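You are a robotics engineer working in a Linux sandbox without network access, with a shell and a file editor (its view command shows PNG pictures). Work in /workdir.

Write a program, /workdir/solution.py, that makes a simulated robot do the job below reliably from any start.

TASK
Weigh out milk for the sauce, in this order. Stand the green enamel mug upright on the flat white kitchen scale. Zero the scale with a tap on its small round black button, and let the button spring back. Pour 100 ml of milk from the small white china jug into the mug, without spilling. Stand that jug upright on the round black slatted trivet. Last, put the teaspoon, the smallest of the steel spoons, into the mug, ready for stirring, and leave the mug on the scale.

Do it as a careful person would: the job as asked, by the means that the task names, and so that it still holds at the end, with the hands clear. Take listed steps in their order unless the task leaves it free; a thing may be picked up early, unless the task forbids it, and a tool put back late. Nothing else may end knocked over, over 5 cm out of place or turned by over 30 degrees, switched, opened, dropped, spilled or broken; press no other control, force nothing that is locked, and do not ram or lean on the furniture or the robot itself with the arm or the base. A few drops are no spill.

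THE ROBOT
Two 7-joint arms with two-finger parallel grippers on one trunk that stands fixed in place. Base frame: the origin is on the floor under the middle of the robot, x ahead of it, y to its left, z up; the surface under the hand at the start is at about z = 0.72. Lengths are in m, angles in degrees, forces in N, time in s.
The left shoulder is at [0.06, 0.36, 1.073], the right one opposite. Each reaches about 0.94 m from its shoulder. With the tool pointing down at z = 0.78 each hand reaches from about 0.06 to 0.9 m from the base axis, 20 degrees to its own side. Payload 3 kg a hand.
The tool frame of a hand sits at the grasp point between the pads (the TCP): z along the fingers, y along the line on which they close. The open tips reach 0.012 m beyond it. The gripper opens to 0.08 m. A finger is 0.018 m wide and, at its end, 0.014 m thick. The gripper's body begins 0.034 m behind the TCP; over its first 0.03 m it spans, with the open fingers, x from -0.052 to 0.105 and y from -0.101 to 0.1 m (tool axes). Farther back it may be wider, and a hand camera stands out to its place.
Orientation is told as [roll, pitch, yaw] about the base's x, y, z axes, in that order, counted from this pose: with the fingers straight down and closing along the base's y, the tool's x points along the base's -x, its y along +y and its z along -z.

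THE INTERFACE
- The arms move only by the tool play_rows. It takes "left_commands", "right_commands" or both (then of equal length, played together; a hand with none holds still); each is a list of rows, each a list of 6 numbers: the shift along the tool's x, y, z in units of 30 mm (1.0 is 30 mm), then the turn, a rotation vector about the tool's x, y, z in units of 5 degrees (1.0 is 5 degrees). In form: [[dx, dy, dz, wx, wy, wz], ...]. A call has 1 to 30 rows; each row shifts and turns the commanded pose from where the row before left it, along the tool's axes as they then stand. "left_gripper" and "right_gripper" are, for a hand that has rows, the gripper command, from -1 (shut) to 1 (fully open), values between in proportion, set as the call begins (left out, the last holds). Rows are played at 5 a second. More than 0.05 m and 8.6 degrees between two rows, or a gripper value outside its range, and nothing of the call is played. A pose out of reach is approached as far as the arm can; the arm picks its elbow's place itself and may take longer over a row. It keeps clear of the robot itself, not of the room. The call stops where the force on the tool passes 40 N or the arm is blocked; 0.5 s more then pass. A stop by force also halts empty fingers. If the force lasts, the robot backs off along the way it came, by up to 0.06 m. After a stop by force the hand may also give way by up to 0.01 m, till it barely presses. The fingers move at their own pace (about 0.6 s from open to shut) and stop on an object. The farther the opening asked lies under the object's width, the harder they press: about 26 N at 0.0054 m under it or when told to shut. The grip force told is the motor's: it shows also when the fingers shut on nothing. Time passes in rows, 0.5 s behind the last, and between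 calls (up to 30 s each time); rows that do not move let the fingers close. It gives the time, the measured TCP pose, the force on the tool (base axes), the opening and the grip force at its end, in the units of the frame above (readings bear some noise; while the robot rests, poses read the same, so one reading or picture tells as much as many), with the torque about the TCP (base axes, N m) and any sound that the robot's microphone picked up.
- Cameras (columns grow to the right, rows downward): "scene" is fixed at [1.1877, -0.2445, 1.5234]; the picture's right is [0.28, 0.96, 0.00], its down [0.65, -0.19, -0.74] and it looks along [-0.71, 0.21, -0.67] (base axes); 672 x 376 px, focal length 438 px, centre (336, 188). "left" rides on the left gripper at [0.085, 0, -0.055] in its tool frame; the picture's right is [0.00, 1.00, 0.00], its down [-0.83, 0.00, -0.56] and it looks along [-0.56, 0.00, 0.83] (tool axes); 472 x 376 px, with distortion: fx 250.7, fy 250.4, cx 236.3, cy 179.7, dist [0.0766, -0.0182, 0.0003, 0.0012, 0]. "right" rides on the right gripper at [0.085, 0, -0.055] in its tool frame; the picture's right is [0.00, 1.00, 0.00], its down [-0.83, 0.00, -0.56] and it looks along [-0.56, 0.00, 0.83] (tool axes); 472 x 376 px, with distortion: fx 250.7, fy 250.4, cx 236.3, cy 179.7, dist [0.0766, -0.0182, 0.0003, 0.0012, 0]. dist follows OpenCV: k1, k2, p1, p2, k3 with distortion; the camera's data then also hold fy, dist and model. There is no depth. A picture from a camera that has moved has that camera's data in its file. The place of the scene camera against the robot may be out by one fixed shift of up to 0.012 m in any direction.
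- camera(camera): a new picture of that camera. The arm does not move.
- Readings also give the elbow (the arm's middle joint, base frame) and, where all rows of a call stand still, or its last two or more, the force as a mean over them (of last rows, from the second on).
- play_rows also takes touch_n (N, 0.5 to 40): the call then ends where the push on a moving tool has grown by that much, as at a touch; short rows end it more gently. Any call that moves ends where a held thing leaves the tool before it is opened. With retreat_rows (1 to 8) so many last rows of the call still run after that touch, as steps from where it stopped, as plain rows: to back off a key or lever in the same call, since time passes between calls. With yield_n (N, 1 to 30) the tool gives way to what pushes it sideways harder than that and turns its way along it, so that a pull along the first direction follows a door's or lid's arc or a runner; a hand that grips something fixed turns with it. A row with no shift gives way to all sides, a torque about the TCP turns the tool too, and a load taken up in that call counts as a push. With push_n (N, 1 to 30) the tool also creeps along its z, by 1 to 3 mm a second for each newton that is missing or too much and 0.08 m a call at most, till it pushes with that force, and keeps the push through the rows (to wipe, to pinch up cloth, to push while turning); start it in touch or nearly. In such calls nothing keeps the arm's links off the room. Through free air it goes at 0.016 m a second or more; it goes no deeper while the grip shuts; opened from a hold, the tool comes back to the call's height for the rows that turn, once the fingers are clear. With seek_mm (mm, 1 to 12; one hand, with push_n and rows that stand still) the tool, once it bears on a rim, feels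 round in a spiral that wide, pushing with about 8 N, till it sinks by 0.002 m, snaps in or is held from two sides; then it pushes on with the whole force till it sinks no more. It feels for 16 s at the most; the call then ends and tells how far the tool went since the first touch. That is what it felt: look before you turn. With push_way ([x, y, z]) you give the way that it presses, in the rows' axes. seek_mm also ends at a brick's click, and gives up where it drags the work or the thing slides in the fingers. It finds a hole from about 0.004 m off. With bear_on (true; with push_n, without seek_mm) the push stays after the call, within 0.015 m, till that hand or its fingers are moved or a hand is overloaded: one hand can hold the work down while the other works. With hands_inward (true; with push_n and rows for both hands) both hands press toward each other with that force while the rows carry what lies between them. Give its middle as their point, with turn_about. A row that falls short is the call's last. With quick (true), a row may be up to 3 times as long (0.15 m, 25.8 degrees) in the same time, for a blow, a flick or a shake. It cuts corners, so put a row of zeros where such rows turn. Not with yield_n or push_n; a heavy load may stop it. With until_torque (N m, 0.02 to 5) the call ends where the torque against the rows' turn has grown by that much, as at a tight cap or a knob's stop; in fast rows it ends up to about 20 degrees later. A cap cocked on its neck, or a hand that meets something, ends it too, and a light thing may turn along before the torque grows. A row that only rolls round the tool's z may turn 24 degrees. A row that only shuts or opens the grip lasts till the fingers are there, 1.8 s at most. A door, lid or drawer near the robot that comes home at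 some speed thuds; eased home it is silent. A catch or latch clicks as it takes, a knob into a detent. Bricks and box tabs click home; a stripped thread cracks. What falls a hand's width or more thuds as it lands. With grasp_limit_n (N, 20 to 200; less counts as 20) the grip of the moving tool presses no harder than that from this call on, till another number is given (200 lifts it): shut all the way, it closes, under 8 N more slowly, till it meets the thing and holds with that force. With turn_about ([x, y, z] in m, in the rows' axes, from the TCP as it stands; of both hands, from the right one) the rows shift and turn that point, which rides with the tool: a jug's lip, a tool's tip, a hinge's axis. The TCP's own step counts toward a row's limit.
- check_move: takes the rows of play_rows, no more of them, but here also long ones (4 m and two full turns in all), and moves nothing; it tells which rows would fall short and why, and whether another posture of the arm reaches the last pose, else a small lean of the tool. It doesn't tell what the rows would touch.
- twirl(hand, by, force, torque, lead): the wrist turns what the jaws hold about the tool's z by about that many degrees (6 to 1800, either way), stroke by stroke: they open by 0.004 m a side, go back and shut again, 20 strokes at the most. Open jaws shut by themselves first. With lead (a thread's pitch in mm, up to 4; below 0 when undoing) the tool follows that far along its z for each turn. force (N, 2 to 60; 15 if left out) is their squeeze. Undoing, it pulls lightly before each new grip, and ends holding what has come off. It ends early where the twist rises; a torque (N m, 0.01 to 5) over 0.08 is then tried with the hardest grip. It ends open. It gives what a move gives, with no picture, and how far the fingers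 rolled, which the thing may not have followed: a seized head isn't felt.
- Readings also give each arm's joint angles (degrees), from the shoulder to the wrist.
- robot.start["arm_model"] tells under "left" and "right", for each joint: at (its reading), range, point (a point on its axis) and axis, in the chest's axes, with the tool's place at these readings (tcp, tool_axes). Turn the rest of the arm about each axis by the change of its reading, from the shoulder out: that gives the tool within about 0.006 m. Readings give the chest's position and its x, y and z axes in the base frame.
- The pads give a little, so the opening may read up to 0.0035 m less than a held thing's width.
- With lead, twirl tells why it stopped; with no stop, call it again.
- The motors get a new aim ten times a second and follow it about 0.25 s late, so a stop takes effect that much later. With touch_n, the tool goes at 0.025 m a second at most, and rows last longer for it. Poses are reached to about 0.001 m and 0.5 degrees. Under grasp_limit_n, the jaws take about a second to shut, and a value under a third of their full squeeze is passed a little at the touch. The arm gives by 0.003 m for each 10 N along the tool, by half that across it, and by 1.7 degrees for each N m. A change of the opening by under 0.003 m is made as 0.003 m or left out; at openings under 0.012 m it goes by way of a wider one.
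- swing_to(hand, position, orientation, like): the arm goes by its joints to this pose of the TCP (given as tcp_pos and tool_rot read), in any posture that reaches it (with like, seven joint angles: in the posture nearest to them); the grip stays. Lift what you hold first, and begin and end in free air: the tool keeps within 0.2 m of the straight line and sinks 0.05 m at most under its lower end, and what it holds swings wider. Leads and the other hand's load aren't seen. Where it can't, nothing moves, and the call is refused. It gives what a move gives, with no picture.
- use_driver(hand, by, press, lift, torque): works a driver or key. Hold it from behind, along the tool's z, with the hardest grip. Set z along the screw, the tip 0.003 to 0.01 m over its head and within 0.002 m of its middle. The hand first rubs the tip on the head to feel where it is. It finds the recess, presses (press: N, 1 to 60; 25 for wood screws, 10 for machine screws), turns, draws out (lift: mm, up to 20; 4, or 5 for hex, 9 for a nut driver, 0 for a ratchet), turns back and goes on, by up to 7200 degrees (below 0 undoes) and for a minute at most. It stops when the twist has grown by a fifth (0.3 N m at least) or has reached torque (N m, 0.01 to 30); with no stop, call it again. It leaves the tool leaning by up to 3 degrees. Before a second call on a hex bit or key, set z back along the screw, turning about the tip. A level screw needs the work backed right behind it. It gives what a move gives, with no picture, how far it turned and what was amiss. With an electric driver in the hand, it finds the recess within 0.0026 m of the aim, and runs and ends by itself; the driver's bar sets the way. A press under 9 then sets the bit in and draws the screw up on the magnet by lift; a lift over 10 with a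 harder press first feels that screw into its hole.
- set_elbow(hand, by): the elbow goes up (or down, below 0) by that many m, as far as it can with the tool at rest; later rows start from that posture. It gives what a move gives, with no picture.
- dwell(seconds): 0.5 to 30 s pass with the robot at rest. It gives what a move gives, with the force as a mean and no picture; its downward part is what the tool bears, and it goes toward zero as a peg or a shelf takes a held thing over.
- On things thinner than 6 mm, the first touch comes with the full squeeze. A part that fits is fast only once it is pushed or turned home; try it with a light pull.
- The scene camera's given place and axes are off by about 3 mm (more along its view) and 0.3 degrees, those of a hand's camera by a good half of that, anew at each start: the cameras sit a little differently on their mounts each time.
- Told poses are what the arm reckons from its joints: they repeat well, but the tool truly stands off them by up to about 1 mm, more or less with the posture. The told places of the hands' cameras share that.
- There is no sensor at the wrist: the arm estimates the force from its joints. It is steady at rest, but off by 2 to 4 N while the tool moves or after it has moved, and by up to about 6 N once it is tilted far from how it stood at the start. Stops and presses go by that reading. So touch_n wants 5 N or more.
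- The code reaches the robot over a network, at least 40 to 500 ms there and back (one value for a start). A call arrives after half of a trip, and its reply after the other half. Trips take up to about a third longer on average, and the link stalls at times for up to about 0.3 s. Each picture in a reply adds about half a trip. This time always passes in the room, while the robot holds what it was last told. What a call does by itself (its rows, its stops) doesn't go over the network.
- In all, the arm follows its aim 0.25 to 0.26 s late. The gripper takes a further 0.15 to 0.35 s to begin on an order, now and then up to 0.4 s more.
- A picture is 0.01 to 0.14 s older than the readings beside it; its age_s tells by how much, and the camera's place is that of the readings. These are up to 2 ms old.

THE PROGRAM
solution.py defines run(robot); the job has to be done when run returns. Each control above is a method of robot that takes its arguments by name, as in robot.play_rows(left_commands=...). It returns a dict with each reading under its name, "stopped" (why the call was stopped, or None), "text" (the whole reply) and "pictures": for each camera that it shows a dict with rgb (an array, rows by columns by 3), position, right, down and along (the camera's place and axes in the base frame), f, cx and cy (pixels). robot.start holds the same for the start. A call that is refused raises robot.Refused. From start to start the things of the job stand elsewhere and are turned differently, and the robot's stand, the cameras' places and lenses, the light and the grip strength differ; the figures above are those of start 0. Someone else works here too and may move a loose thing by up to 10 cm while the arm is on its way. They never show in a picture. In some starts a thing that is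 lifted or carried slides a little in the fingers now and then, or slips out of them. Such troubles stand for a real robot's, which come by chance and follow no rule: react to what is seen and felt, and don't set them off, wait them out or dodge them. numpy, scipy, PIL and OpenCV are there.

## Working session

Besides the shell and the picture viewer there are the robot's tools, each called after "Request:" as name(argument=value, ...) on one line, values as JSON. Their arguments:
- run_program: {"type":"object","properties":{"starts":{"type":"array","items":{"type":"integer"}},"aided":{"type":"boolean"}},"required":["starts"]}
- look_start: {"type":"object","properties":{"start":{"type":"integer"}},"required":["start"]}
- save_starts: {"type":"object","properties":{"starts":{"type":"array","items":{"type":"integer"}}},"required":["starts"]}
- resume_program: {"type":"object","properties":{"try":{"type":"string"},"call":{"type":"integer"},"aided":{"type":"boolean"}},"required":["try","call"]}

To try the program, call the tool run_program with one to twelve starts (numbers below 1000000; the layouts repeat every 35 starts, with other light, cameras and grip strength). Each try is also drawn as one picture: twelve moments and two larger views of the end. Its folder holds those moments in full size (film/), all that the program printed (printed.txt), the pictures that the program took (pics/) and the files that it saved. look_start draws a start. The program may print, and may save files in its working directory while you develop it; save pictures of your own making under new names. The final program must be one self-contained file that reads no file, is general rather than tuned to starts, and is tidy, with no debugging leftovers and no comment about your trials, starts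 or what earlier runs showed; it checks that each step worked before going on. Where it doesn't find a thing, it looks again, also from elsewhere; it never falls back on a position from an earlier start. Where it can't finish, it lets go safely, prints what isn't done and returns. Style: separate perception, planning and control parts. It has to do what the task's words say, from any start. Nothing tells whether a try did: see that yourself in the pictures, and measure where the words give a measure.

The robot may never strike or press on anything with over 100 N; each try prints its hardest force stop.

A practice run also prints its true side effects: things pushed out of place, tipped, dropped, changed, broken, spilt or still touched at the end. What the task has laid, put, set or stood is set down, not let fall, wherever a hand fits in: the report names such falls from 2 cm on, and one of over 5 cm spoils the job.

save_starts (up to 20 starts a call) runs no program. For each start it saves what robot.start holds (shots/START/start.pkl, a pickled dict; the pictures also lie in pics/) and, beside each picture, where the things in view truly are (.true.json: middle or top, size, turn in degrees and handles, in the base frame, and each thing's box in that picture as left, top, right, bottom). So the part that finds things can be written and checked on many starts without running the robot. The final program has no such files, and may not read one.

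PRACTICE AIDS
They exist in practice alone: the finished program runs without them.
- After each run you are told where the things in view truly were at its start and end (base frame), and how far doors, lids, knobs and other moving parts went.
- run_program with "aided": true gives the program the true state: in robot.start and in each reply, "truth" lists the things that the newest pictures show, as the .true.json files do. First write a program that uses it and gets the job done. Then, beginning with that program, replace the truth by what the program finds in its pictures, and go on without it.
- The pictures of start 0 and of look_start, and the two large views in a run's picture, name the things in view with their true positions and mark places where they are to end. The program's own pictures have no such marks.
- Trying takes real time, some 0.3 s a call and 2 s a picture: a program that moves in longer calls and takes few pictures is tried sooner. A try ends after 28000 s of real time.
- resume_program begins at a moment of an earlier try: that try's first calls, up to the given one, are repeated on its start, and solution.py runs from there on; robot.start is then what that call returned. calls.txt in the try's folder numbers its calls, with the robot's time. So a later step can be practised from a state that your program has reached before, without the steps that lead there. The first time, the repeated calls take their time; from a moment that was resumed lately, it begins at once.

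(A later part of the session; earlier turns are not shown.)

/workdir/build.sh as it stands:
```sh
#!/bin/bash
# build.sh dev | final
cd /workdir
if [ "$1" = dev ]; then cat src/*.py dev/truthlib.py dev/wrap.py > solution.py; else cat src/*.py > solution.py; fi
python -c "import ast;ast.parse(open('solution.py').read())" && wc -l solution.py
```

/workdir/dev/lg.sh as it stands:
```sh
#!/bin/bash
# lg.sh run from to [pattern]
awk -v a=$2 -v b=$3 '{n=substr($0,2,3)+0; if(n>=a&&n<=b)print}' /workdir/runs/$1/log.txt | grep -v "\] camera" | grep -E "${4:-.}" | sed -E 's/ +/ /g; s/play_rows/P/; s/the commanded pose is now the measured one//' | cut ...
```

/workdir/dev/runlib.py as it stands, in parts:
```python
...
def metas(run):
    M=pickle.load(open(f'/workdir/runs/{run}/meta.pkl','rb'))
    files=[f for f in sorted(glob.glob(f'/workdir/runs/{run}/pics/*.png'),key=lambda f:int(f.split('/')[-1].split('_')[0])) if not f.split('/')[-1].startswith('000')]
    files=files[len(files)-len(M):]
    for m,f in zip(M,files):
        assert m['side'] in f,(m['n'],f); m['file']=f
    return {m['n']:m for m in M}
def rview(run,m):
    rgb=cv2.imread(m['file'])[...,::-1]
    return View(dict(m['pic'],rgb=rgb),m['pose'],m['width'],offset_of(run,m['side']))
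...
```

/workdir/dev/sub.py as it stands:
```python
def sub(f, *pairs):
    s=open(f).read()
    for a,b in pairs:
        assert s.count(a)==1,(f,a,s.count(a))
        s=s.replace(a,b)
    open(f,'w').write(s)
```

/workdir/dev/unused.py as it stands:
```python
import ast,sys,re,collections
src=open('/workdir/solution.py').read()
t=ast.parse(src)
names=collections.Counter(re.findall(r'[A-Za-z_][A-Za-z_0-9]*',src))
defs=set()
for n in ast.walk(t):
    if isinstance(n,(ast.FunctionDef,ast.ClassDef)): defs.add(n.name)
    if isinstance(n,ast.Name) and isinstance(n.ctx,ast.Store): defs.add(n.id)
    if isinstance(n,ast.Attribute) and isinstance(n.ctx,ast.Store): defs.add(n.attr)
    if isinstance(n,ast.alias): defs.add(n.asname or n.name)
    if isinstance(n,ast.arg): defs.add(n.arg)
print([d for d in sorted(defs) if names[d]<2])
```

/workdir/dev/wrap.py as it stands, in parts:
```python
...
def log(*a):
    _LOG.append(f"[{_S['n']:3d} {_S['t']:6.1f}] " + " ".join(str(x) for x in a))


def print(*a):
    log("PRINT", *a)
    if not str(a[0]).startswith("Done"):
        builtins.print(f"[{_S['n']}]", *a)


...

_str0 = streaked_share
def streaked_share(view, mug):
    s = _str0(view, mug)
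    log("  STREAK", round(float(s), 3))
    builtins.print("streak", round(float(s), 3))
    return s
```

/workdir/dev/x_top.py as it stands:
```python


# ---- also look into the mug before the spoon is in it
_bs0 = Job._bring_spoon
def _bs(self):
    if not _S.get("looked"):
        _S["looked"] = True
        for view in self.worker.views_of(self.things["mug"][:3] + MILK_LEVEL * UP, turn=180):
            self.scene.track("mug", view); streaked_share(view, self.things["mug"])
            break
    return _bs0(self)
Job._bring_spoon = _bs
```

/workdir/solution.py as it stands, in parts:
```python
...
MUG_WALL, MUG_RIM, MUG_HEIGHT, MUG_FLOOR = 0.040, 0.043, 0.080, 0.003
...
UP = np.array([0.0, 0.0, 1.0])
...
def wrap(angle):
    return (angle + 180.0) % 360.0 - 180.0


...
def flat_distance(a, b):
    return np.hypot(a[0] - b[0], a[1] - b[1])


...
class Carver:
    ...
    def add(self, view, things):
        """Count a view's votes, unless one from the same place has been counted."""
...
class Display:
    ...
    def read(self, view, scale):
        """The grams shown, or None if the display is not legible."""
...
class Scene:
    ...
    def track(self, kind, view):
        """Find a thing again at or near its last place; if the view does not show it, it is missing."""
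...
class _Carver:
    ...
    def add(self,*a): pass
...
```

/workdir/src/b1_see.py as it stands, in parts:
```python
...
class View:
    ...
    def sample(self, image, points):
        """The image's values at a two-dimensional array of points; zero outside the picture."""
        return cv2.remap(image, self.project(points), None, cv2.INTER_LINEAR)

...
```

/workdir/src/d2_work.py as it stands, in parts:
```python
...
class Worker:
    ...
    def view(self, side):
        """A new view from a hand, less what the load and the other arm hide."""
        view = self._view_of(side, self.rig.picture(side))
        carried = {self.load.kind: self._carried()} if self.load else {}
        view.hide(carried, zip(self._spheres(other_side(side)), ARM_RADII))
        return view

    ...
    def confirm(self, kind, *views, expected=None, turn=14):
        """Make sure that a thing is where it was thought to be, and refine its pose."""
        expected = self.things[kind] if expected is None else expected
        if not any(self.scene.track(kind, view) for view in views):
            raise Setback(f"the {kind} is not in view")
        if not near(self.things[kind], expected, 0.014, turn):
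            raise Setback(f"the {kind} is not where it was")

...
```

```bash
cd /workdir; grep -E "SPOONHOLD|swung|STREAK|PRINT|STOP|READ|INPLACE" runs/047_start1032/log.txt | cut -c1-200; W=200 dev/lg.sh 047_start1032 1 16 play_rows | cut -c1-190; ./build.sh final; ls runs/047_start1032/pics | tail -12 | tr '\n' ' '
```

```text
[  1  369.3]   SPOONHOLD [ -0.028   0.      0.016  -0.     30.    180.   ] -> [  -0.041    0.001    0.011    0.      76.    -180.   ]
[  1  369.3] swung True
[  6  382.7]   SPOONHOLD [  -0.041    0.001    0.011    0.      76.    -180.   ] -> [  -0.041    0.001    0.011    0.      76.    -180.   ]
[  7  382.7]   INPLACE mug True [0.36 0.09 0.91] notruth
[ 14  400.3]   READ None
[ 18  407.2]   READ 127
[ 22  413.5]   READ 127
[ 26  425.3]   STREAK 0.132
[ 26  425.3] PRINT Done: put the teaspoon into the mug
[ 31  436.1]   INPLACE trivet True [0.85 0.63 1.  ] notruth
[ 31  436.1] PRINT Trying again: the jug is not where it was.
[ 32  436.1]   INPLACE trivet True [0.85 0.62 1.  ] notruth
[ 32  436.1] PRINT Done: see that all is in place
[ 2 371.8] P left 4 {} -> [0.6205, 0.0828, 0.9425, -0.2, -37.9, -139.6] w 0.0071 g 33.2 F [1.8, -1.0, -0.9] q [-27, 50, 58, 92, -7, 74, -111] 
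[ 3 378.0] P left 28 {} -> [0.3597, 0.0725, 0.9014, 0.0, 8.1, 39.6] w 0.0071 g 33.7 F [0.9, -0.2, -0.3] q [-35, -18, 80, 150, 40, 41, 51] 
[ 4 380.0] P left 7 {} -> [0.3598, 0.0726, 0.9404, -0.1, 8.1, 39.6] w 0.0071 g 33.0 F [1.4, -1.3, -0.2] q [-26, -25, 69, 149, 42, 50, 50] 
[ 5 382.7] P left 10 {} -> [0.6618, 0.1151, 0.9405, -0.1, 7.9, 39.9] w 0.0071 g 33.2 F [1.0, -0.7, -1.0] q [-115, -42, 124, 97, 44, 69, 36] 
[ 8 388.8] P left 22 {'touch_n': 6} -> [0.6458, 0.1015, 0.8462, -0.1, 7.8, 39.9] w 0.0071 g 33.3 F [2.0, 0.6, 0.9] q [-115, -48, 130, 100, 50, 60, 33] 
[ 9 390.7] P left 4 {'left_gripper': -0.55} -> [0.6458, 0.1014, 0.8455, -0.1, 7.8, 39.9] w 0.018 g 0.1 F [1.7, 0.3, -0.6] q [-115, -48, 130, 100, 50, 60, 33] 
[ 10 393.7] P left 12 {} -> [0.649, 0.1037, 0.9452, -0.1, 7.8, 39.9] w 0.018 g 0.0 F [1.2, 0.1, -0.5] q [-112, -41, 123, 99, 43, 68, 37] 
[ 11 395.4] P left 5 {} -> [0.649, 0.1041, 1.0005, -0.1, 7.8, 39.9] w 0.018 g 0.1 F [0.9, 0.5, -1.3] q [-110, -36, 121, 96, 39, 73, 40] 
[ 13 400.3] P left 5 {'left_gripper': 1.0} -> [0.5511, 0.1235, 0.8999, 0.2, -5.7, -25.8] w 0.08 g 0.1 F [0.1, 0.1, -0.5] q [-28, 21, 52, 131, -30, 34, 21] 
[ 15 403.2] P left 7 {} -> [0.5518, 0.1235, 1.0, 0.2, -5.6, -25.8] w 0.08 g 0.0 F [1.2, 0.3, -1.4] q [-40, 5, 66, 129, -6, 44, 5] 
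1990 solution.py
249_left.json 249_left.png 253_left.json 253_left.png 257_left.json 257_left.png 262_left.json 262_left.png 267_right.json 267_right.png 268_right.json 268_right.png 
```

```bash
cd /workdir; cp solution.py dev/final_v4.py; ./build.sh dev; cat dev/x_top.py >> solution.py; python -c "import ast;ast.parse(open('solution.py').read())"; awk 'length>120' src/*.py; python dev/unused.py
```

```text
2231 solution.py
['N', 'load_view', 'true_relief']
```

Request:
run_program(starts=[1034,1035,1036,1037,1038,1039,1040,1041,1042,1043,1044,1045])

```text
start 1034: the program ran to its end; ended at 486 s after 220 calls; force stops 0; side effects: none; picture: runs/048_start1034/film.png
truly, at the start (base frame, m): enamel mug middle [0.53, 0.147, 0.76], turned 68.0 degrees; kitchen scale pan top [0.743, 0.145, 0.738], turned -90.0 degrees; kitchen scale tare button middle [0.639, 0.09, 0.739], slid to -0.0 (shut 0.0, open 0.002); milk jug middle [0.42, -0.051, 0.77], turned 41.0 degrees; trivet top [0.537, -0.352, 0.738], turned -175.0 degrees; teaspoon middle [0.386, 0.406, 0.727], turned -174.0 degrees; ladle middle [0.76, 0.4, 0.764], turned 180.0 degrees; groundnut bowl middle [0.675, -0.05, 0.754], turned 180.0 degrees; serving spoon middle [0.76, 0.3, 0.731], turned 180.0 degrees; mortar middle [0.825, -0.075, 0.765], turned 180.0 degrees; salt dish middle [0.785, -0.22, 0.743], turned 180.0 degrees; trivet middle [0.537, -0.352, 0.729], turned -175.0 degrees; kitchen scale middle [0.725, 0.145, 0.729], turned -90.0 degrees
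truly, at the end (base frame, m): enamel mug middle [0.731, 0.158, 0.778], turned 118.0 degrees; kitchen scale pan top [0.743, 0.145, 0.738], turned -90.0 degrees; kitchen scale tare button middle [0.639, 0.09, 0.739], slid to -0.0 (shut 0.0, open 0.002); milk jug middle [0.55, -0.351, 0.788], turned 0.0 degrees; trivet top [0.537, -0.352, 0.738], turned -175.0 degrees; teaspoon middle [0.75, 0.135, 0.795], turned 141.0 degrees; trivet middle [0.537, -0.352, 0.729], turned -175.0 degrees
truly, parts that move: kitchen scale tare button slides from 0 (shut) to 2 (open) mm: -0 at the start, -0 to -0 on the way, -0 at the end; dial turns from 0 (shut) to 355 (open) degrees: 0 at the start, 0 to 0 on the way, 0 at the end; front left ring knob turns from 0 (shut) to 160 (open) degrees: 0 at the start, 0 to 0 on the way, 0 at the end
[17] Trying again: the mug is not where it was.
streak 0.0
streak 0.195
left: [] milk 103 t 485.5 calls 220 cpu 113

start 1035: the program ran to its end; ended at 535 s after 255 calls; force stops 0; side effects: none; picture: runs/048_start1035/film.png
truly, at the start (base frame, m): enamel mug middle [0.415, 0.244, 0.76], turned 168.0 degrees; kitchen scale pan top [0.793, 0.095, 0.738], turned -90.0 degrees; kitchen scale tare button middle [0.689, 0.04, 0.739], slid to -0.0 (shut 0.0, open 0.002); milk jug middle [0.707, -0.256, 0.77], turned -89.0 degrees; trivet top [0.454, -0.417, 0.738], turned -3.0 degrees; teaspoon middle [0.487, 0.358, 0.727], turned 155.0 degrees; ladle middle [0.81, 0.35, 0.764], turned 180.0 degrees; groundnut bowl middle [0.725, -0.1, 0.754], turned 180.0 degrees; serving spoon middle [0.81, 0.25, 0.731], turned 180.0 degrees
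truly, at the end (base frame, m): enamel mug middle [0.779, 0.113, 0.778], turned 118.0 degrees; kitchen scale pan top [0.793, 0.095, 0.738], turned -90.0 degrees; kitchen scale tare button middle [0.689, 0.04, 0.739], slid to -0.0 (shut 0.0, open 0.002); milk jug middle [0.472, -0.416, 0.788], turned 0.0 degrees; teaspoon middle [0.797, 0.093, 0.794], turned 137.0 degrees; trivet middle [0.454, -0.417, 0.729], turned -3.0 degrees
truly, parts that move: kitchen scale tare button slides from 0 (shut) to 2 (open) mm: -0 at the start, -0 to -0 on the way, -0 at the end; left table drawer slides from 0 (shut) to 320 (open) mm: 0 at the start, 0 to 0 on the way, 0 at the end; right table drawer slides from 0 (shut) to 320 (open) mm: -0 at the start, -0 to -0 on the way, -0 at the end; dial turns from 0 (shut) to 355 (open) degrees: 0 at the start, 0 to 0 on the way, 0 at the end; front left ring knob turns from 0 (shut) to 160 (open) degrees: 0 at the start, 0 to 0 on the way, 0 at the end
streak 0.0
[214] Trying again: the spoon slipped out.
streak 0.171
left: [] milk 104 t 534.8 calls 255 cpu 111

start 1036: the program ran to its end; ended at 424 s after 226 calls; force stops 0; side effects: none; picture: runs/048_start1036/film.png
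truly, at the start (base frame, m): enamel mug middle [0.422, 0.163, 0.76], turned -25.0 degrees; kitchen scale pan top [0.643, 0.195, 0.738], turned -90.0 degrees; kitchen scale tare button middle [0.539, 0.14, 0.739], slid to -0.0 (shut 0.0, open 0.002); milk jug middle [0.299, 0.032, 0.77], turned -91.0 degrees; trivet top [0.316, -0.23, 0.738], turned -141.0 degrees; teaspoon middle [0.374, 0.521, 0.727], turned 71.0 degrees; groundnut bowl middle [0.575, 0.0, 0.754], turned 180.0 degrees; mortar middle [0.725, -0.025, 0.765], turned 180.0 degrees; salt dish middle [0.685, -0.17, 0.743], turned 180.0 degrees; ladle middle [0.66, 0.45, 0.764], turned 180.0 degrees
truly, at the end (base frame, m): enamel mug middle [0.631, 0.21, 0.778], turned 119.0 degrees; kitchen scale pan top [0.643, 0.195, 0.738], turned -90.0 degrees; kitchen scale tare button middle [0.539, 0.14, 0.739], slid to -0.0 (shut 0.0, open 0.002); milk jug middle [0.334, -0.229, 0.788], turned 0.0 degrees; teaspoon middle [0.619, 0.199, 0.796], turned 0.0 degrees; ladle middle [0.66, 0.45, 0.764], turned 180.0 degrees
truly, parts that move: kitchen scale tare button slides from 0 (shut) to 2 (open) mm: -0 at the start, -0 to -0 on the way, -0 at the end; front left ring knob turns from 0 (shut) to 160 (open) degrees: 0 at the start, 0 to 0 on the way, 0 at the end; dial turns from 0 (shut) to 355 (open) degrees: 0 at the start, 0 to 0 on the way, 0 at the end
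streak 0.0
streak 0.216
left: [] milk 103 t 423.9 calls 226 cpu 102

start 1037: the program ran to its end; ended at 430 s after 221 calls; force stops 0; side effects: none; picture: runs/048_start1037/film.png
truly, at the start (base frame, m): enamel mug middle [0.304, 0.151, 0.76], turned 22.0 degrees; kitchen scale pan top [0.643, 0.095, 0.738], turned -90.0 degrees; kitchen scale tare button middle [0.539, 0.04, 0.739], slid to -0.0 (shut 0.0, open 0.002); milk jug middle [0.323, -0.026, 0.77], turned 129.0 degrees; trivet top [0.366, -0.469, 0.738], turned 174.0 degrees; teaspoon middle [0.385, 0.398, 0.727], turned 130.0 degrees; ladle middle [0.66, 0.35, 0.764], turned 180.0 degrees; serving spoon middle [0.66, 0.25, 0.731], turned 180.0 degrees; mortar middle [0.725, -0.125, 0.765], turned 180.0 degrees; groundnut bowl middle [0.575, -0.1, 0.754], turned 180.0 degrees; salt dish middle [0.685, -0.27, 0.743], turned 180.0 degrees; kitchen scale middle [0.625, 0.095, 0.729], turned -90.0 degrees; utensil crock middle [0.9, 0.22, 0.8], turned 180.0 degrees; pestle middle [0.775, 0.08, 0.739], turned -85.0 degrees; garlic bulb middle [0.89, 0.53, 0.768], turned -171.0 degrees
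truly, at the end (base frame, m): enamel mug middle [0.629, 0.109, 0.778], turned 118.0 degrees; kitchen scale pan top [0.643, 0.095, 0.738], turned -90.0 degrees; kitchen scale tare button middle [0.539, 0.04, 0.739], slid to -0.0 (shut 0.0, open 0.002); milk jug middle [0.381, -0.477, 0.788], turned -30.0 degrees; trivet top [0.366, -0.469, 0.738], turned 174.0 degrees; teaspoon middle [0.623, 0.085, 0.795], turned 41.0 degrees; trivet middle [0.366, -0.469, 0.729], turned 174.0 degrees
truly, parts that move: kitchen scale tare button slides from 0 (shut) to 2 (open) mm: -0 at the start, -0 to -0 on the way, -0 at the end; dial turns from 0 (shut) to 355 (open) degrees: 0 at the start, 0 to 0 on the way, 0 at the end; front left ring knob turns from 0 (shut) to 160 (open) degrees: 0 at the start, 0 to 0 on the way, 0 at the end
streak 0.0
streak 0.145
left: [] milk 104 t 430.0 calls 221 cpu 102

start 1038: the program ran to its end; ended at 432 s after 226 calls; force stops 0; side effects: none; picture: runs/048_start1038/film.png
truly, at the start (base frame, m): enamel mug middle [0.383, 0.238, 0.76], turned 105.0 degrees; kitchen scale pan top [0.643, 0.195, 0.738], turned -90.0 degrees; kitchen scale tare button middle [0.539, 0.14, 0.739], slid to -0.0 (shut 0.0, open 0.002); milk jug middle [0.428, -0.22, 0.77], turned 161.0 degrees; trivet top [0.385, -0.414, 0.738], turned 38.0 degrees; teaspoon middle [0.378, 0.458, 0.727], turned 5.0 degrees; groundnut bowl middle [0.575, 0.0, 0.754], turned 180.0 degrees; ladle middle [0.66, 0.45, 0.764], turned 180.0 degrees; serving spoon middle [0.66, 0.35, 0.731], turned 180.0 degrees; kitchen scale middle [0.625, 0.195, 0.729], turned -90.0 degrees; mortar middle [0.725, -0.025, 0.765], turned 180.0 degrees
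truly, at the end (base frame, m): enamel mug middle [0.631, 0.208, 0.778], turned 116.0 degrees; kitchen scale pan top [0.643, 0.195, 0.738], turned -90.0 degrees; kitchen scale tare button middle [0.539, 0.14, 0.739], slid to -0.0 (shut 0.0, open 0.002); milk jug middle [0.394, -0.429, 0.788], turned -60.0 degrees; trivet top [0.385, -0.414, 0.738], turned 38.0 degrees; teaspoon middle [0.625, 0.194, 0.794], turned 0.0 degrees; trivet middle [0.385, -0.414, 0.729], turned 38.0 degrees; ladle middle [0.66, 0.45, 0.764], turned 180.0 degrees
truly, parts that move: kitchen scale tare button slides from 0 (shut) to 2 (open) mm: -0 at the start, -0 to -0 on the way, -0 at the end; front left ring knob turns from 0 (shut) to 160 (open) degrees: 0 at the start, 0 to 0 on the way, 0 at the end; dial turns from 0 (shut) to 355 (open) degrees: 0 at the start, 0 to 0 on the way, 0 at the end
[17] Trying again: the mug is not where it was.
streak 0.0
streak 0.197
left: [] milk 102 t 432.3 calls 226 cpu 117

start 1039: the program ran to its end; ended at 385 s after 204 calls; force stops 0; side effects: none; picture: runs/048_start1039/film.png
truly, at the start (base frame, m): enamel mug middle [0.261, 0.101, 0.76], turned -113.0 degrees; kitchen scale pan top [0.643, 0.195, 0.738], turned -90.0 degrees; kitchen scale tare button middle [0.539, 0.14, 0.739], slid to -0.0 (shut 0.0, open 0.002); milk jug middle [0.363, -0.053, 0.77], turned -56.0 degrees; trivet top [0.411, -0.271, 0.738], turned 151.0 degrees; teaspoon middle [0.464, 0.211, 0.727], turned 70.0 degrees; mortar middle [0.725, -0.025, 0.765], turned 180.0 degrees; salt dish middle [0.685, -0.17, 0.743], turned 180.0 degrees; groundnut bowl middle [0.575, 0.0, 0.754], turned 180.0 degrees; ladle middle [0.66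, 0.45, 0.764], turned 180.0 degrees; bowl of boiled managu middle [0.655, -0.35, 0.76], turned 180.0 degrees; serving spoon middle [0.66, 0.35, 0.731], turned 180.0 degrees; lid middle [0.835, -0.415, 0.823], turned -100.0 degrees; kitchen scale middle [0.625, 0.195, 0.729], turned -90.0 degrees; trivet middle [0.411, -0.271, 0.729], turned 151.0 degrees; groundnut paste jar middle [0.835, -0.415, 0.775], turned -100.0 degrees
truly, at the end (base frame, m): enamel mug middle [0.629, 0.207, 0.778], turned 124.0 degrees; kitchen scale pan top [0.643, 0.195, 0.738], turned -90.0 degrees; kitchen scale tare button middle [0.539, 0.14, 0.739], slid to -0.0 (shut 0.0, open 0.002); milk jug middle [0.432, -0.272, 0.788], turned 0.0 degrees; trivet top [0.411, -0.271, 0.738], turned 151.0 degrees; teaspoon middle [0.634, 0.178, 0.795], turned 79.0 degrees; trivet middle [0.411, -0.271, 0.729], turned 151.0 degrees; ladle middle [0.66, 0.45, 0.764], turned 180.0 degrees; front left ring knob middle [0.567, -0.605, 0.767], turned to 0.0 degrees (shut 0.0, open 160.0)
truly, parts that move: kitchen scale tare button slides from 0 (shut) to 2 (open) mm: -0 at the start, -0 to -0 on the way, -0 at the end; front left ring knob turns from 0 (shut) to 160 (open) degrees: 0 at the start, 0 to 0 on the way, 0 at the end; dial turns from 0 (shut) to 355 (open) degrees: 0 at the start, 0 to 0 on the way, 0 at the end
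streak 0.0
streak 0.14
left: [] milk 103 t 384.5 calls 204 cpu 81

start 1040: the program ran to its end; ended at 412 s after 215 calls; force stops 0; side effects: none; picture: runs/048_start1040/film.png
truly, at the start (base frame, m): enamel mug middle [0.344, 0.096, 0.76], turned -29.0 degrees; kitchen scale pan top [0.643, 0.195, 0.738], turned -90.0 degrees; kitchen scale tare button middle [0.539, 0.14, 0.739], slid to -0.0 (shut 0.0, open 0.002); milk jug middle [0.294, -0.169, 0.77], turned -168.0 degrees; trivet top [0.318, -0.333, 0.738], turned -178.0 degrees; teaspoon middle [0.288, 0.536, 0.727], turned 0.0 degrees; ladle middle [0.66, 0.45, 0.764], turned 180.0 degrees; groundnut bowl middle [0.575, 0.0, 0.754], turned 180.0 degrees; serving spoon middle [0.66, 0.35, 0.731], turned 180.0 degrees; kitchen scale middle [0.625, 0.195, 0.729], turned -90.0 degrees; mortar middle [0.725, -0.025, 0.765], turned 180.0 degrees
truly, at the end (base frame, m): enamel mug middle [0.633, 0.209, 0.778], turned 114.0 degrees; kitchen scale pan top [0.643, 0.195, 0.738], turned -90.0 degrees; kitchen scale tare button middle [0.539, 0.14, 0.739], slid to -0.0 (shut 0.0, open 0.002); milk jug middle [0.321, -0.298, 0.788], turned 30.0 degrees; trivet top [0.318, -0.333, 0.738], turned -178.0 degrees; teaspoon middle [0.622, 0.194, 0.796], turned 0.0 degrees; trivet middle [0.318, -0.333, 0.729], turned -178.0 degrees; ladle middle [0.66, 0.45, 0.764], turned 180.0 degrees
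truly, parts that move: kitchen scale tare button slides from 0 (shut) to 2 (open) mm: -0 at the start, -0 to -0 on the way, -0 at the end; front left ring knob turns from 0 (shut) to 160 (open) degrees: 0 at the start, 0 to 0 on the way, 0 at the end; dial turns from 0 (shut) to 355 (open) degrees: 0 at the start, 0 to 0 on the way, 0 at the end
streak 0.0
streak 0.257
left: [] milk 102 t 411.6 calls 215 cpu 113

start 1041: the program ran to its end; ended at 366 s after 212 calls; force stops 0; side effects: none; picture: runs/048_start1041/film.png
truly, at the start (base frame, m): enamel mug middle [0.363, 0.08, 0.76], turned 73.0 degrees; kitchen scale pan top [0.643, 0.145, 0.738], turned -90.0 degrees; kitchen scale tare button middle [0.539, 0.09, 0.739], slid to -0.0 (shut 0.0, open 0.002); milk jug middle [0.396, -0.08, 0.77], turned 97.0 degrees; trivet top [0.389, -0.308, 0.738], turned -88.0 degrees; teaspoon middle [0.371, 0.227, 0.727], turned 154.0 degrees; ladle middle [0.66, 0.4, 0.764], turned 180.0 degrees; serving spoon middle [0.66, 0.3, 0.731], turned 180.0 degrees; kitchen scale middle [0.625, 0.145, 0.729], turned -90.0 degrees; groundnut bowl middle [0.575, -0.05, 0.754], turned 180.0 degrees; salt dish middle [0.685, -0.22, 0.743], turned 180.0 degrees; mortar middle [0.725, -0.075, 0.765], turned 180.0 degrees; bowl of boiled managu middle [0.655, -0.4, 0.76], turned 180.0 degrees; utensil crock middle [0.9, 0.27, 0.8], turned 180.0 degrees; pestle middle [0.775, 0.13, 0.739], turned -85.0 degrees; trivet middle [0.389, -0.308, 0.729], turned -88.0 degrees
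truly, at the end (base frame, m): enamel mug middle [0.629, 0.158, 0.778], turned 117.0 degrees; kitchen scale pan top [0.643, 0.145, 0.738], turned -90.0 degrees; kitchen scale tare button middle [0.539, 0.09, 0.739], slid to -0.0 (shut 0.0, open 0.002); milk jug middle [0.395, -0.282, 0.788], turned 0.0 degrees; trivet top [0.389, -0.308, 0.738], turned -88.0 degrees; teaspoon middle [0.633, 0.13, 0.795], turned 80.0 degrees; trivet middle [0.389, -0.308, 0.729], turned -88.0 degrees; ladle middle [0.66, 0.4, 0.764], turned 180.0 degrees
truly, parts that move: kitchen scale tare button slides from 0 (shut) to 2 (open) mm: -0 at the start, -0 to -0 on the way, -0 at the end; dial turns from 0 (shut) to 355 (open) degrees: 0 at the start, 0 to 0 on the way, 0 at the end; front left ring knob turns from 0 (shut) to 160 (open) degrees: 0 at the start, 0 to 0 on the way, 0 at the end
[17] Trying again: the mug is not where it was.
streak 0.0
streak 0.12
left: [] milk 103 t 366.3 calls 212 cpu 94

start 1042: the program ran to its end; ended at 397 s after 224 calls; force stops 0; side effects: none; picture: runs/048_start1042/film.png
truly, at the start (base frame, m): enamel mug middle [0.489, 0.115, 0.76], turned -142.0 degrees; kitchen scale pan top [0.843, 0.145, 0.738], turned -90.0 degrees; kitchen scale tare button middle [0.739, 0.09, 0.739], slid to -0.0 (shut 0.0, open 0.002); milk jug middle [0.459, -0.219, 0.77], turned 58.0 degrees; trivet top [0.583, -0.476, 0.738], turned -18.0 degrees; teaspoon middle [0.528, 0.484, 0.727], turned 142.0 degrees; ladle middle [0.86, 0.4, 0.764], turned 180.0 degrees; serving spoon middle [0.86, 0.3, 0.731], turned 180.0 degrees
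truly, at the end (base frame, m): enamel mug middle [0.812, 0.161, 0.778], turned 126.0 degrees; kitchen scale pan top [0.843, 0.145, 0.738], turned -90.0 degrees; kitchen scale tare button middle [0.739, 0.09, 0.739], slid to -0.0 (shut 0.0, open 0.002); milk jug middle [0.6, -0.476, 0.788], turned 0.0 degrees; trivet top [0.583, -0.476, 0.738], turned -18.0 degrees; teaspoon middle [0.835, 0.137, 0.796], turned 140.0 degrees
truly, parts that move: kitchen scale tare button slides from 0 (shut) to 2 (open) mm: -0 at the start, -0 to -0 on the way, -0 at the end; dial turns from 0 (shut) to 355 (open) degrees: 0 at the start, 0 to 0 on the way, 0 at the end; front left ring knob turns from 0 (shut) to 160 (open) degrees: 0 at the start, 0 to 0 on the way, 0 at the end; back left ring knob turns from 0 (shut) to 160 (open) degrees: 0 at the start, 0 to 0 on the way, 0 at the end
[17] Trying again: the mug is not where it was.
streak 0.0
streak 0.215
left: [] milk 103 t 397.0 calls 224 cpu 106

start 1043: the program ran to its end; ended at 479 s after 241 calls; force stops 0; side effects: none; picture: runs/048_start1043/film.png
truly, at the start (base frame, m): enamel mug middle [0.405, -0.05, 0.76], turned -39.0 degrees; kitchen scale pan top [0.643, 0.145, 0.738], turned -90.0 degrees; kitchen scale tare button middle [0.539, 0.09, 0.739], slid to -0.0 (shut 0.0, open 0.002); milk jug middle [0.254, 0.008, 0.77], turned -115.0 degrees; trivet top [0.361, -0.34, 0.738], turned 36.0 degrees; teaspoon middle [0.409, 0.41, 0.727], turned -31.0 degrees; serving spoon middle [0.66, 0.3, 0.731], turned 180.0 degrees; ladle middle [0.66, 0.4, 0.764], turned 180.0 degrees; kitchen scale middle [0.625, 0.145, 0.729], turned -90.0 degrees; groundnut bowl middle [0.575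, -0.05, 0.754], turned 180.0 degrees; salt dish middle [0.685, -0.22, 0.743], turned 180.0 degrees; mortar middle [0.725, -0.075, 0.765], turned 180.0 degrees; bowl of boiled managu middle [0.655, -0.4, 0.76], turned 180.0 degrees; pestle middle [0.775, 0.13, 0.739], turned -85.0 degrees; trivet middle [0.361, -0.34, 0.729], turned 36.0 degrees
truly, at the end (base frame, m): enamel mug middle [0.629, 0.159, 0.778], turned 118.0 degrees; kitchen scale pan top [0.643, 0.145, 0.738], turned -90.0 degrees; kitchen scale tare button middle [0.539, 0.09, 0.739], slid to -0.0 (shut 0.0, open 0.002); milk jug middle [0.37, -0.323, 0.788], turned 60.0 degrees; trivet top [0.361, -0.34, 0.738], turned 36.0 degrees; teaspoon middle [0.62, 0.145, 0.795], turned -1.0 degrees; trivet middle [0.361, -0.34, 0.729], turned 36.0 degrees; ladle middle [0.66, 0.4, 0.764], turned 180.0 degrees
truly, parts that move: kitchen scale tare button slides from 0 (shut) to 2 (open) mm: -0 at the start, -0 to -0 on the way, -0 at the end; dial turns from 0 (shut) to 355 (open) degrees: 0 at the start, 0 to 0 on the way, 0 at the end; front left ring knob turns from 0 (shut) to 160 (open) degrees: 0 at the start, 0 to 0 on the way, 0 at the end
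streak 0.0
streak 0.219
left: [] milk 104 t 479.1 calls 241 cpu 133

start 1044: the program ran to its end; ended at 439 s after 230 calls; force stops 0; side effects: none; picture: runs/048_start1044/film.png
truly, at the start (base frame, m): enamel mug middle [0.453, 0.32, 0.76], turned -89.0 degrees; kitchen scale pan top [0.643, 0.195, 0.738], turned -90.0 degrees; kitchen scale tare button middle [0.539, 0.14, 0.739], slid to -0.0 (shut 0.0, open 0.002); milk jug middle [0.391, -0.037, 0.77], turned 125.0 degrees; trivet top [0.362, -0.236, 0.738], turned -4.0 degrees; teaspoon middle [0.284, 0.442, 0.727], turned 23.0 degrees; groundnut bowl middle [0.575, 0.0, 0.754], turned 180.0 degrees; ladle middle [0.66, 0.45, 0.764], turned 180.0 degrees; mortar middle [0.725, -0.025, 0.765], turned 180.0 degrees; kitchen scale middle [0.625, 0.195, 0.729], turned -90.0 degrees; serving spoon middle [0.66, 0.35, 0.731], turned 180.0 degrees
truly, at the end (base frame, m): enamel mug middle [0.63, 0.208, 0.778], turned 119.0 degrees; kitchen scale pan top [0.643, 0.195, 0.738], turned -90.0 degrees; kitchen scale tare button middle [0.539, 0.14, 0.739], slid to -0.0 (shut 0.0, open 0.002); milk jug middle [0.378, -0.237, 0.788], turned 0.0 degrees; trivet top [0.362, -0.236, 0.738], turned -4.0 degrees; teaspoon middle [0.621, 0.196, 0.795], turned 31.0 degrees; ladle middle [0.66, 0.45, 0.764], turned 180.0 degrees; front left ring knob middle [0.567, -0.605, 0.767], turned to 0.0 degrees (shut 0.0, open 160.0)
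truly, parts that move: kitchen scale tare button slides from 0 (shut) to 2 (open) mm: -0 at the start, -0 to -0 on the way, -0 at the end; front left ring knob turns from 0 (shut) to 160 (open) degrees: 0 at the start, 0 to 0 on the way, 0 at the end; dial turns from 0 (shut) to 355 (open) degrees: 0 at the start, 0 to 0 on the way, 0 at the end
streak 0.0
[175] Trying again: the spoon is not where it was.
streak 0.102
left: [] milk 102 t 439.3 calls 230 cpu 130

start 1045: the program ran to its end; ended at 448 s after 238 calls; force stops 0; side effects: none; picture: runs/048_start1045/film.png
truly, at the start (base frame, m): enamel mug middle [0.475, 0.149, 0.76], turned -75.0 degrees; kitchen scale pan top [0.693, 0.145, 0.738], turned -90.0 degrees; kitchen scale tare button middle [0.589, 0.09, 0.739], slid to -0.0 (shut 0.0, open 0.002); milk jug middle [0.346, -0.002, 0.77], turned -46.0 degrees; trivet top [0.346, -0.23, 0.738], turned 102.0 degrees; teaspoon middle [0.428, 0.441, 0.727], turned -102.0 degrees; groundnut bowl middle [0.625, -0.05, 0.754], turned 180.0 degrees; mortar middle [0.775, -0.075, 0.765], turned 180.0 degrees; salt dish middle [0.735, -0.22, 0.743], turned 180.0 degrees; ladle middle [0.71, 0.4, 0.764], turned 180.0 degrees; bowl of boiled managu middle [0.705, -0.4, 0.76], turned 180.0 degrees; serving spoon middle [0.71, 0.3, 0.731], turned 180.0 degrees; trivet middle [0.346, -0.23, 0.729], turned 102.0 degrees
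truly, at the end (base frame, m): enamel mug middle [0.679, 0.156, 0.778], turned 122.0 degrees; kitchen scale pan top [0.693, 0.145, 0.738], turned -90.0 degrees; kitchen scale tare button middle [0.589, 0.09, 0.739], slid to -0.0 (shut 0.0, open 0.002); milk jug middle [0.362, -0.232, 0.788], turned 1.0 degrees; trivet top [0.346, -0.23, 0.738], turned 102.0 degrees; teaspoon middle [0.68, 0.128, 0.795], turned 60.0 degrees
truly, parts that move: kitchen scale tare button slides from 0 (shut) to 2 (open) mm: -0 at the start, -0 to -0 on the way, -0 at the end; left table drawer slides from 0 (shut) to 320 (open) mm: 0 at the start, 0 to 0 on the way, 0 at the end; dial turns from 0 (shut) to 355 (open) degrees: 0 at the start, 0 to 0 on the way, 0 at the end; right table drawer slides from 0 (shut) to 320 (open) mm: -0 at the start, -0 to -0 on the way, -0 at the end
[50] Trying again: the mug is not where it was.
streak 0.0
streak 0.17
left: [] milk 103 t 447.8 calls 238 cpu 106
```

```bash
cd /workdir; ./build.sh final; cmp solution.py dev/final_v4.py && echo same; awk 'length>120' solution.py; grep -nE "open\(|pickle|truth|TODO|DEV|import " solution.py; grep -n "print(" solution.py; diff <(cat dev/src_before_F/*.py) solution.py; grep -E "SPOONHOLD" runs/048_*/log.txt | cut -c1-170; cat dev/unused.py
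```

```text
1990 solution.py
same
8:from collections import namedtuple
9:from contextlib import suppress
10:from functools import cache, partial
11:from itertools import product
13:import cv2
14:import numpy as np
15:from scipy import ndimage
16:from scipy.interpolate import CubicSpline, interp1d
17:from scipy.spatial import cKDTree
18:from scipy.spatial.transform import Rotation, Slerp
1785:            print("Done:", name)
1793:                print(f"Trying again: {setback}.")
1989:        print(f"Stopped: {reason}. Not done: {'; '.join(job.steps)}.")
28a29
> MILK_LEVEL = 0.024  # of 100 ml in the mug
375c376,377
<                    SHADED / 2, 0.003, 0.004)],
---
>                    SHADED / 2, 0.003, 0.004),
>             Beacon(ring(0.038, 0.076, 24), ring(0.050, 0.08, 24), ENAMEL, 0.004, 0.006)],
538c540
<         for place in likely_places(kind, beacon, views, foot, centre, half)[:count // len(BEACONS[kind])]:
---
>         for place in likely_places(kind, beacon, views, foot, centre, half)[:count // min(2, len(BEACONS[kind]))]:
582a585,618
> def spoon_edge_scores(view, spoons):
>     """For each pose of the spoon: how well the picture's grain runs along its edges, whatever the steel mirrors."""
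>     across, down = (cv2.Sobel(view.tones[..., :3], -1, *order) / 8 for order in ((1, 0), (0, 1)))
>     xx, yy, xy = (cv2.GaussianBlur(cells.sum(2), (0, 0), 1.5) for cells in (across ** 2, down ** 2, across * down))
>     grain = np.dstack([xx - yy, 2 * xy]) / (xx + yy + 0.0004)[..., None] * view.tones[..., 3:]
>     side = interp1d(SPOON_PROFILE[:, 0], SPOON_PROFILE, axis=0)(np.r_[-0.068:0.02:0.008, 0.021:0.07:0.002])
>     edges = np.vstack([side, side[::-1] * [1, -1, 1]]) @ axes(spoons).transpose(0, 2, 1) + spoons[:, None, :3]
>     pixels = view.project(edges)
>     along = np.roll(pixels, -1, 1) - np.roll(pixels, 1, 1)
>     doubled = 2 * np.arctan2(along[..., 0], -along[..., 1])
>     agreement = (view.sample(grain, edges) * np.dstack([np.cos(doubled), np.sin(doubled)])).sum((1, 2))
>     return agreement / np.maximum(view.sample(view.tones, edges)[..., 3].sum(1), 0.65 * edges.shape[1])
> 
> 
> def fit_spoon_hold(view, hand, hold):
>     """The hand's pose in the spoon's frame: as before, unless the spoon has clearly swung far about the pinch."""
>     pinch, swings = make_pose(-0.008 * UP), np.arange(-20, 91, 2) * np.sign(axes(hold)[1, 1])
>     swung = compose(np.array([compose(hand, pinch + [0, 0, 0, 0, swing, 0]) for swing in swings]),
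>                     invert(compose(hold, pinch)))
>     plays = product(np.linspace(-0.012, 0.012, 9), (-0.001, 0, 0.001), [0], (-12, 0, 12), [0], np.linspace(-3, 3, 5))
>     spoons = np.vstack([compose(swung, np.array(play)) for play in plays])
>     scores = spoon_edge_scores(view, spoons)
>     unswung = scores.reshape(-1, len(swings))[:, np.abs(swings) < 20].max()
>     return compose(invert(spoons[scores.argmax()]), hand) if scores.max() > max(0.55, unswung + 0.1) else hold
> 
> 
> def streaked_share(view, mug):
>     """How much of the milk in the mug, as far as it shows through the mouth, is crossed by darker streaks."""
>     milk = to_world(mug, rings(60, *((radius, MILK_LEVEL) for radius in np.arange(0.002, 0.033, 0.002))))
>     mouth = milk + (view.origin - milk) * (MUG_HEIGHT - MILK_LEVEL) / (view.origin[2] - milk[:, 2:])
>     streaks = cv2.morphologyEx(view.tones[..., 2], cv2.MORPH_BLACKHAT, disc(int(0.008 / view.pixel_size(mug))))
>     return ((view.sample(streaks, milk[None])[0] > 0.2) & (flat_distance(mouth.T, mug) < MUG_WALL - 0.006)).mean()
> 
> 
749a786,787
>         depth = ndimage.maximum_filter1d(ink[2 * self.LEEWAY:-2 * self.LEEWAY].max(0), 15)
>         ink /= np.maximum(ndimage.uniform_filter1d(depth, 7), 0.7 * depth.max() + 1e-6)  # glare pales some signs
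764c802
<     HELD = {"mug": 0.36, "jug": 0.38}  # the same for a new hold in the fingers; the spoon is too thin to tell
---
>     HELD = {"mug": 0.36, "jug": 0.38}  # the same for a new hold in the fingers
773c811
<         """Search the whole table for the missing things."""
---
>         """Search the whole table for the missing things, trying more places as the views grow in number."""
775c813
<             self._adopt(kind, views, self._search(kind, views), bars[kind])
---
>             self._adopt(kind, views, self._search(kind, views, count=max(8, len(views) + 4)), bars[kind])
1464c1502
<     def views_of(self, target, distance=0.24, slant=10):
---
>     def views_of(self, target, distance=0.24, slant=10, turn=0):
1469c1507
<             plans = self.planner.look(side, target, turns, distance, slant)
---
>             plans = self.planner.look(side, target, np.add(turns, turn), distance, slant)
1640a1679,1685
>     def spoon_has_swung(self):
>         """See how the spoon sits in the fingers now; tell whether that has changed."""
>         side, _, _, hold, *_ = self.load
>         seen = fit_spoon_hold(self._view_of(side, self.rig.picture(side)), self.rig.pose(side), hold)
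>         self.load = self.load._replace(hold=seen)
>         return not near(seen, hold, 0.002, 2)
> 
1894,1896d1938
<             mug = self.things["mug"]
<             clearing = self.scene.relief(without="spoon").clearing("spoon", mug[:3])
<             plan = self.worker.bring("spoon", spoon_grips, lambda side, hold: spoon_goals(mug, hold, clearing))
1898c1940
<                 self._lower_spoon(plan.side, *plan.choice.poses[1:])
---
>                 self._lower_spoon(*self._bring_spoon())
1900c1942
<                 if self.worker.load or flat_distance(self.things["spoon"], mug) > MUG_WALL:
---
>                 if self.worker.load or flat_distance(self.things["spoon"], self.things["mug"]) > MUG_WALL:
1907a1950,1965
>         for view in self.worker.views_of(self.things["mug"][:3] + MILK_LEVEL * UP, turn=180):
>             if self.scene.track("mug", view) and streaked_share(view, self.things["mug"]) > 0.02:
>                 return
>         raise Unfinished("the spoon does not show in the milk")
> 
>     def _bring_spoon(self):
>         """Bring the spoon over the mug's mouth, anew if it swings on the way; give the side and its pose in the mug."""
>         mug = self.things["mug"]
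>         clearing = self.scene.relief(without="spoon").clearing("spoon", mug[:3])
>         for _ in range(3):
>             plan = self.worker.bring("spoon", spoon_grips, lambda side, hold: spoon_goals(mug, hold, clearing))
>             _, above, rest = plan.choice.poses
>             self.worker.move_load(compose(above, self.worker.load.hold), speed=0.2)
>             if not self.worker.spoon_has_swung():
>                 return plan.side, rest
>         raise Setback("the spoon keeps swinging in the fingers")
1909,1911c1967,1968
<     def _lower_spoon(self, side, above, rest):
<         hand_above, hand_at_rest = compose(np.array([above, rest]), self.worker.load.hold)
<         self.worker.move_load(hand_above, speed=0.2)
---
>     def _lower_spoon(self, side, rest):
>         above = self.rig.aims[side]
1913,1914c1970,1971
<         if not self.rig.feel(side, hand_at_rest, 0.035, force=6):
<             self.worker.move_load(hand_above)
---
>         if not self.rig.feel(side, compose(rest, self.worker.load.hold), 0.035, force=6):
>             self.worker.move_load(above)
runs/048_start1034/log.txt:[201  438.4]   SPOONHOLD [ -0.028   0.      0.016  -0.     30.    180.   ] -> [ -0.028   0.      0.016  -0.     30.    180.   ]
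runs/048_start1035/log.txt:[236  491.3]   SPOONHOLD [ -0.028   0.      0.016  -0.     30.    180.   ] -> [ -0.028   0.      0.016  -0.     30.    180.   ]
runs/048_start1036/log.txt:[206  374.5]   SPOONHOLD [ -0.028   0.      0.016  -0.     30.    180.   ] -> [ -0.028   0.      0.016  -0.     30.    180.   ]
runs/048_start1037/log.txt:[202  383.4]   SPOONHOLD [ -0.028   0.      0.016  -0.     30.    180.   ] -> [ -0.028   0.      0.016  -0.     30.    180.   ]
runs/048_start1038/log.txt:[206  383.9]   SPOONHOLD [ -0.028   0.      0.016  -0.     30.    180.   ] -> [ -0.028   0.      0.016  -0.     30.    180.   ]
runs/048_start1039/log.txt:[183  335.7]   SPOONHOLD [ -0.026   0.      0.015  -0.     20.    180.   ] -> [ -0.026   0.      0.015  -0.     20.    180.   ]
runs/048_start1040/log.txt:[196  363.6]   SPOONHOLD [ -0.028   0.      0.016  -0.     30.    180.   ] -> [ -0.028   0.      0.016  -0.     30.    180.   ]
runs/048_start1041/log.txt:[193  319.8]   SPOONHOLD [ -0.026   0.      0.015  -0.     20.    180.   ] -> [ -0.026   0.      0.015  -0.     20.    180.   ]
runs/048_start1042/log.txt:[205  352.2]   SPOONHOLD [ -0.028   0.      0.016  -0.     30.    180.   ] -> [ -0.028   0.      0.016  -0.     30.    180.   ]
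runs/048_start1043/log.txt:[222  429.2]   SPOONHOLD [ -0.028   0.      0.016  -0.     30.    180.   ] -> [ -0.028   0.      0.016  -0.     30.    180.   ]
runs/048_start1044/log.txt:[209  396.9]   SPOONHOLD [ -0.026   0.      0.015  -0.     20.    180.   ] -> [ -0.026   0.      0.015  -0.     20.    180.   ]
runs/048_start1045/log.txt:[218  397.0]   SPOONHOLD [ -0.028   0.      0.016  -0.     30.    180.   ] -> [ -0.028   0.      0.016  -0.     30.    180.   ]
import ast,sys,re,collections
src=open('/workdir/solution.py').read()
t=ast.parse(src)
names=collections.Counter(re.findall(r'[A-Za-z_][A-Za-z_0-9]*',src))
defs=set()
for n in ast.walk(t):
    if isinstance(n,(ast.FunctionDef,ast.ClassDef)): defs.add(n.name)
    if isinstance(n,ast.Name) and isinstance(n.ctx,ast.Store): defs.add(n.id)
    if isinstance(n,ast.Attribute) and isinstance(n.ctx,ast.Store): defs.add(n.attr)
    if isinstance(n,ast.alias): defs.add(n.asname or n.name)
    if isinstance(n,ast.arg): defs.add(n.arg)
print([d for d in sorted(defs) if names[d]<2])
```

```bash
cd /workdir; for f in runs/046_*/log.txt runs/048_*/log.txt; do grep -E "SEE mug|STREAK" $f | tail -3 | head -2 | awk '{for(i=1;i<=NF;i++) if($i=="mug"){printf "%s ", $0; break}}' | sed -E 's/\[ *[0-9]+ +[0-9.]+\] +SEE mug//g; s/ +0\. +-?0\. +/ /g; s/notruth/|/g; s/ +/ /g'; echo; done
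```

```text
 0.68 [ 0.6362 0.1439 0.738 117. ] | 0.56 [ 0.6381 0.1446 0.738 123. ] | 
 0.63 [ 0.6367 0.0967 0.738 117. ] | 0.56 [ 0.6384 0.0945 0.738 117. ] | 
 0.59 [ 0.7355 0.1453 0.738 123. ] | 0.51 [ 0.7367 0.1443 0.738 120. ] | 
 0.61 [ 0.7853 0.1009 0.738 123. ] | 0.57 [ 0.786 0.0988 0.738 120. ] | 
 0.72 [ 0.6368 0.1964 0.738 114. ] | 0.57 [ 0.6371 0.1967 0.738 117. ] | 
 0.68 [ 0.634 0.0952 0.738 111. ] | 0.53 [ 0.6361 0.0954 0.738 117. ] | 
 0.73 [ 0.6358 0.1934 0.738 111. ] | 0.59 [ 0.6383 0.1936 0.738 114. ] | 
 0.66 [ 0.6353 0.1945 0.738 117. ] | 0.54 [ 0.6368 0.1943 0.738 123. ] | 
 0.66 [ 0.6381 0.1963 0.738 114. ] | 0.6 [ 0.6393 0.1951 0.738 114. ] | 
 0.67 [ 0.6347 0.1449 0.738 111. ] | 0.54 [ 0.6353 0.1453 0.738 117. ] | 
 0.64 [ 0.8178 0.1488 0.738 120. ] | 0.53 [ 0.8209 0.1489 0.738 126. ] | 
 0.71 [ 0.633 0.1457 0.738 114. ] | 0.46 [ 0.6359 0.1453 0.738 117. ] | 
 0.67 [ 0.6363 0.1962 0.738 120. ] | 0.58 [ 0.6378 0.1945 0.738 120. ] | 
 0.71 [ 0.6847 0.1428 0.738 117. ] | 0.6 [ 0.6869 0.1416 0.738 120. ] | 
```

```bash
cd /workdir/dev; cat > /tmp/p4.py <<'E'
from sub import sub
sub('/workdir/src/b1_see.py',
 ('''def streaked_share(view, mug):
    """How much of the milk in the mug, as far as it shows through the mouth, is crossed by darker streaks."""
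''','''def spoon_in_milk(view, mug):
    """Whether a darker streak crosses the even white of the milk that shows through the mug's mouth."""
'''),
 ('''    return ((view.sample(streaks, milk[None])[0] > 0.2) & (flat_distance(mouth.T, mug) < MUG_WALL - 0.006)).mean()
''','''    shown = flat_distance(mouth.T, mug) < MUG_WALL - 0.006
    return (shown & (view.sample(streaks, milk[None])[0] > 0.2)).mean() > 0.025
'''))
sub('/workdir/src/d2_work.py',
 ("slant=10, turn=0):","slant=10, around=0):"),("np.add(turns, turn)","np.add(turns, around)"))
sub('/workdir/src/d3_job.py',
 ('''MILK_LEVEL * UP, turn=180):
            if self.scene.track("mug", view) and streaked_share(view, self.things["mug"]) > 0.02:
''','''MILK_LEVEL * UP, around=180):
            self.worker.confirm("mug", view, turn=180)
            if spoon_in_milk(view, self.things["mug"]):
'''))
sub('/workdir/dev/wrap.py',
 ('''_str0 = streaked_share
def streaked_share(view, mug):''','''_str0 = spoon_in_milk
def spoon_in_milk(view, mug):'''),
 ('''    builtins.print("streak", round(float(s), 3))
''',''))
E
PYTHONPATH=. python /tmp/p4.py; cat > t_inmilk.py <<'E'
from runlib import *
for d in sorted(glob.glob('/workdir/runs/048_*')):
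    run=d.split('/')[-1]; M=metas(run); L=open(d+'/log.txt').read()
    out=[]
    for n in map(int,re.findall(r'\[ *(\d+) +[\d.]+\] +STREAK',L)):
        nxt=min(k for k in M if k>n); out.append(bool(spoon_in_milk(rview(run,M[n]),M[nxt]['things']['mug'])))
    print(run[9:],out,end=' ')
E
OMP_NUM_THREADS=1 python t_inmilk.py; cd ..; ./build.sh final; cp solution.py dev/final_v4.py; awk 'length>120' solution.py; python dev/unused.py
```

```text
1034 [False, True] 1035 [False, True] 1036 [False, True] 1037 [False, True] 1038 [False, True] 1039 [False, True] 1040 [False, True] 1041 [False, True] 1042 [False, True] 1043 [False, True] 1044 [False, True] 1045 [False, True] 1992 solution.py
[]
```

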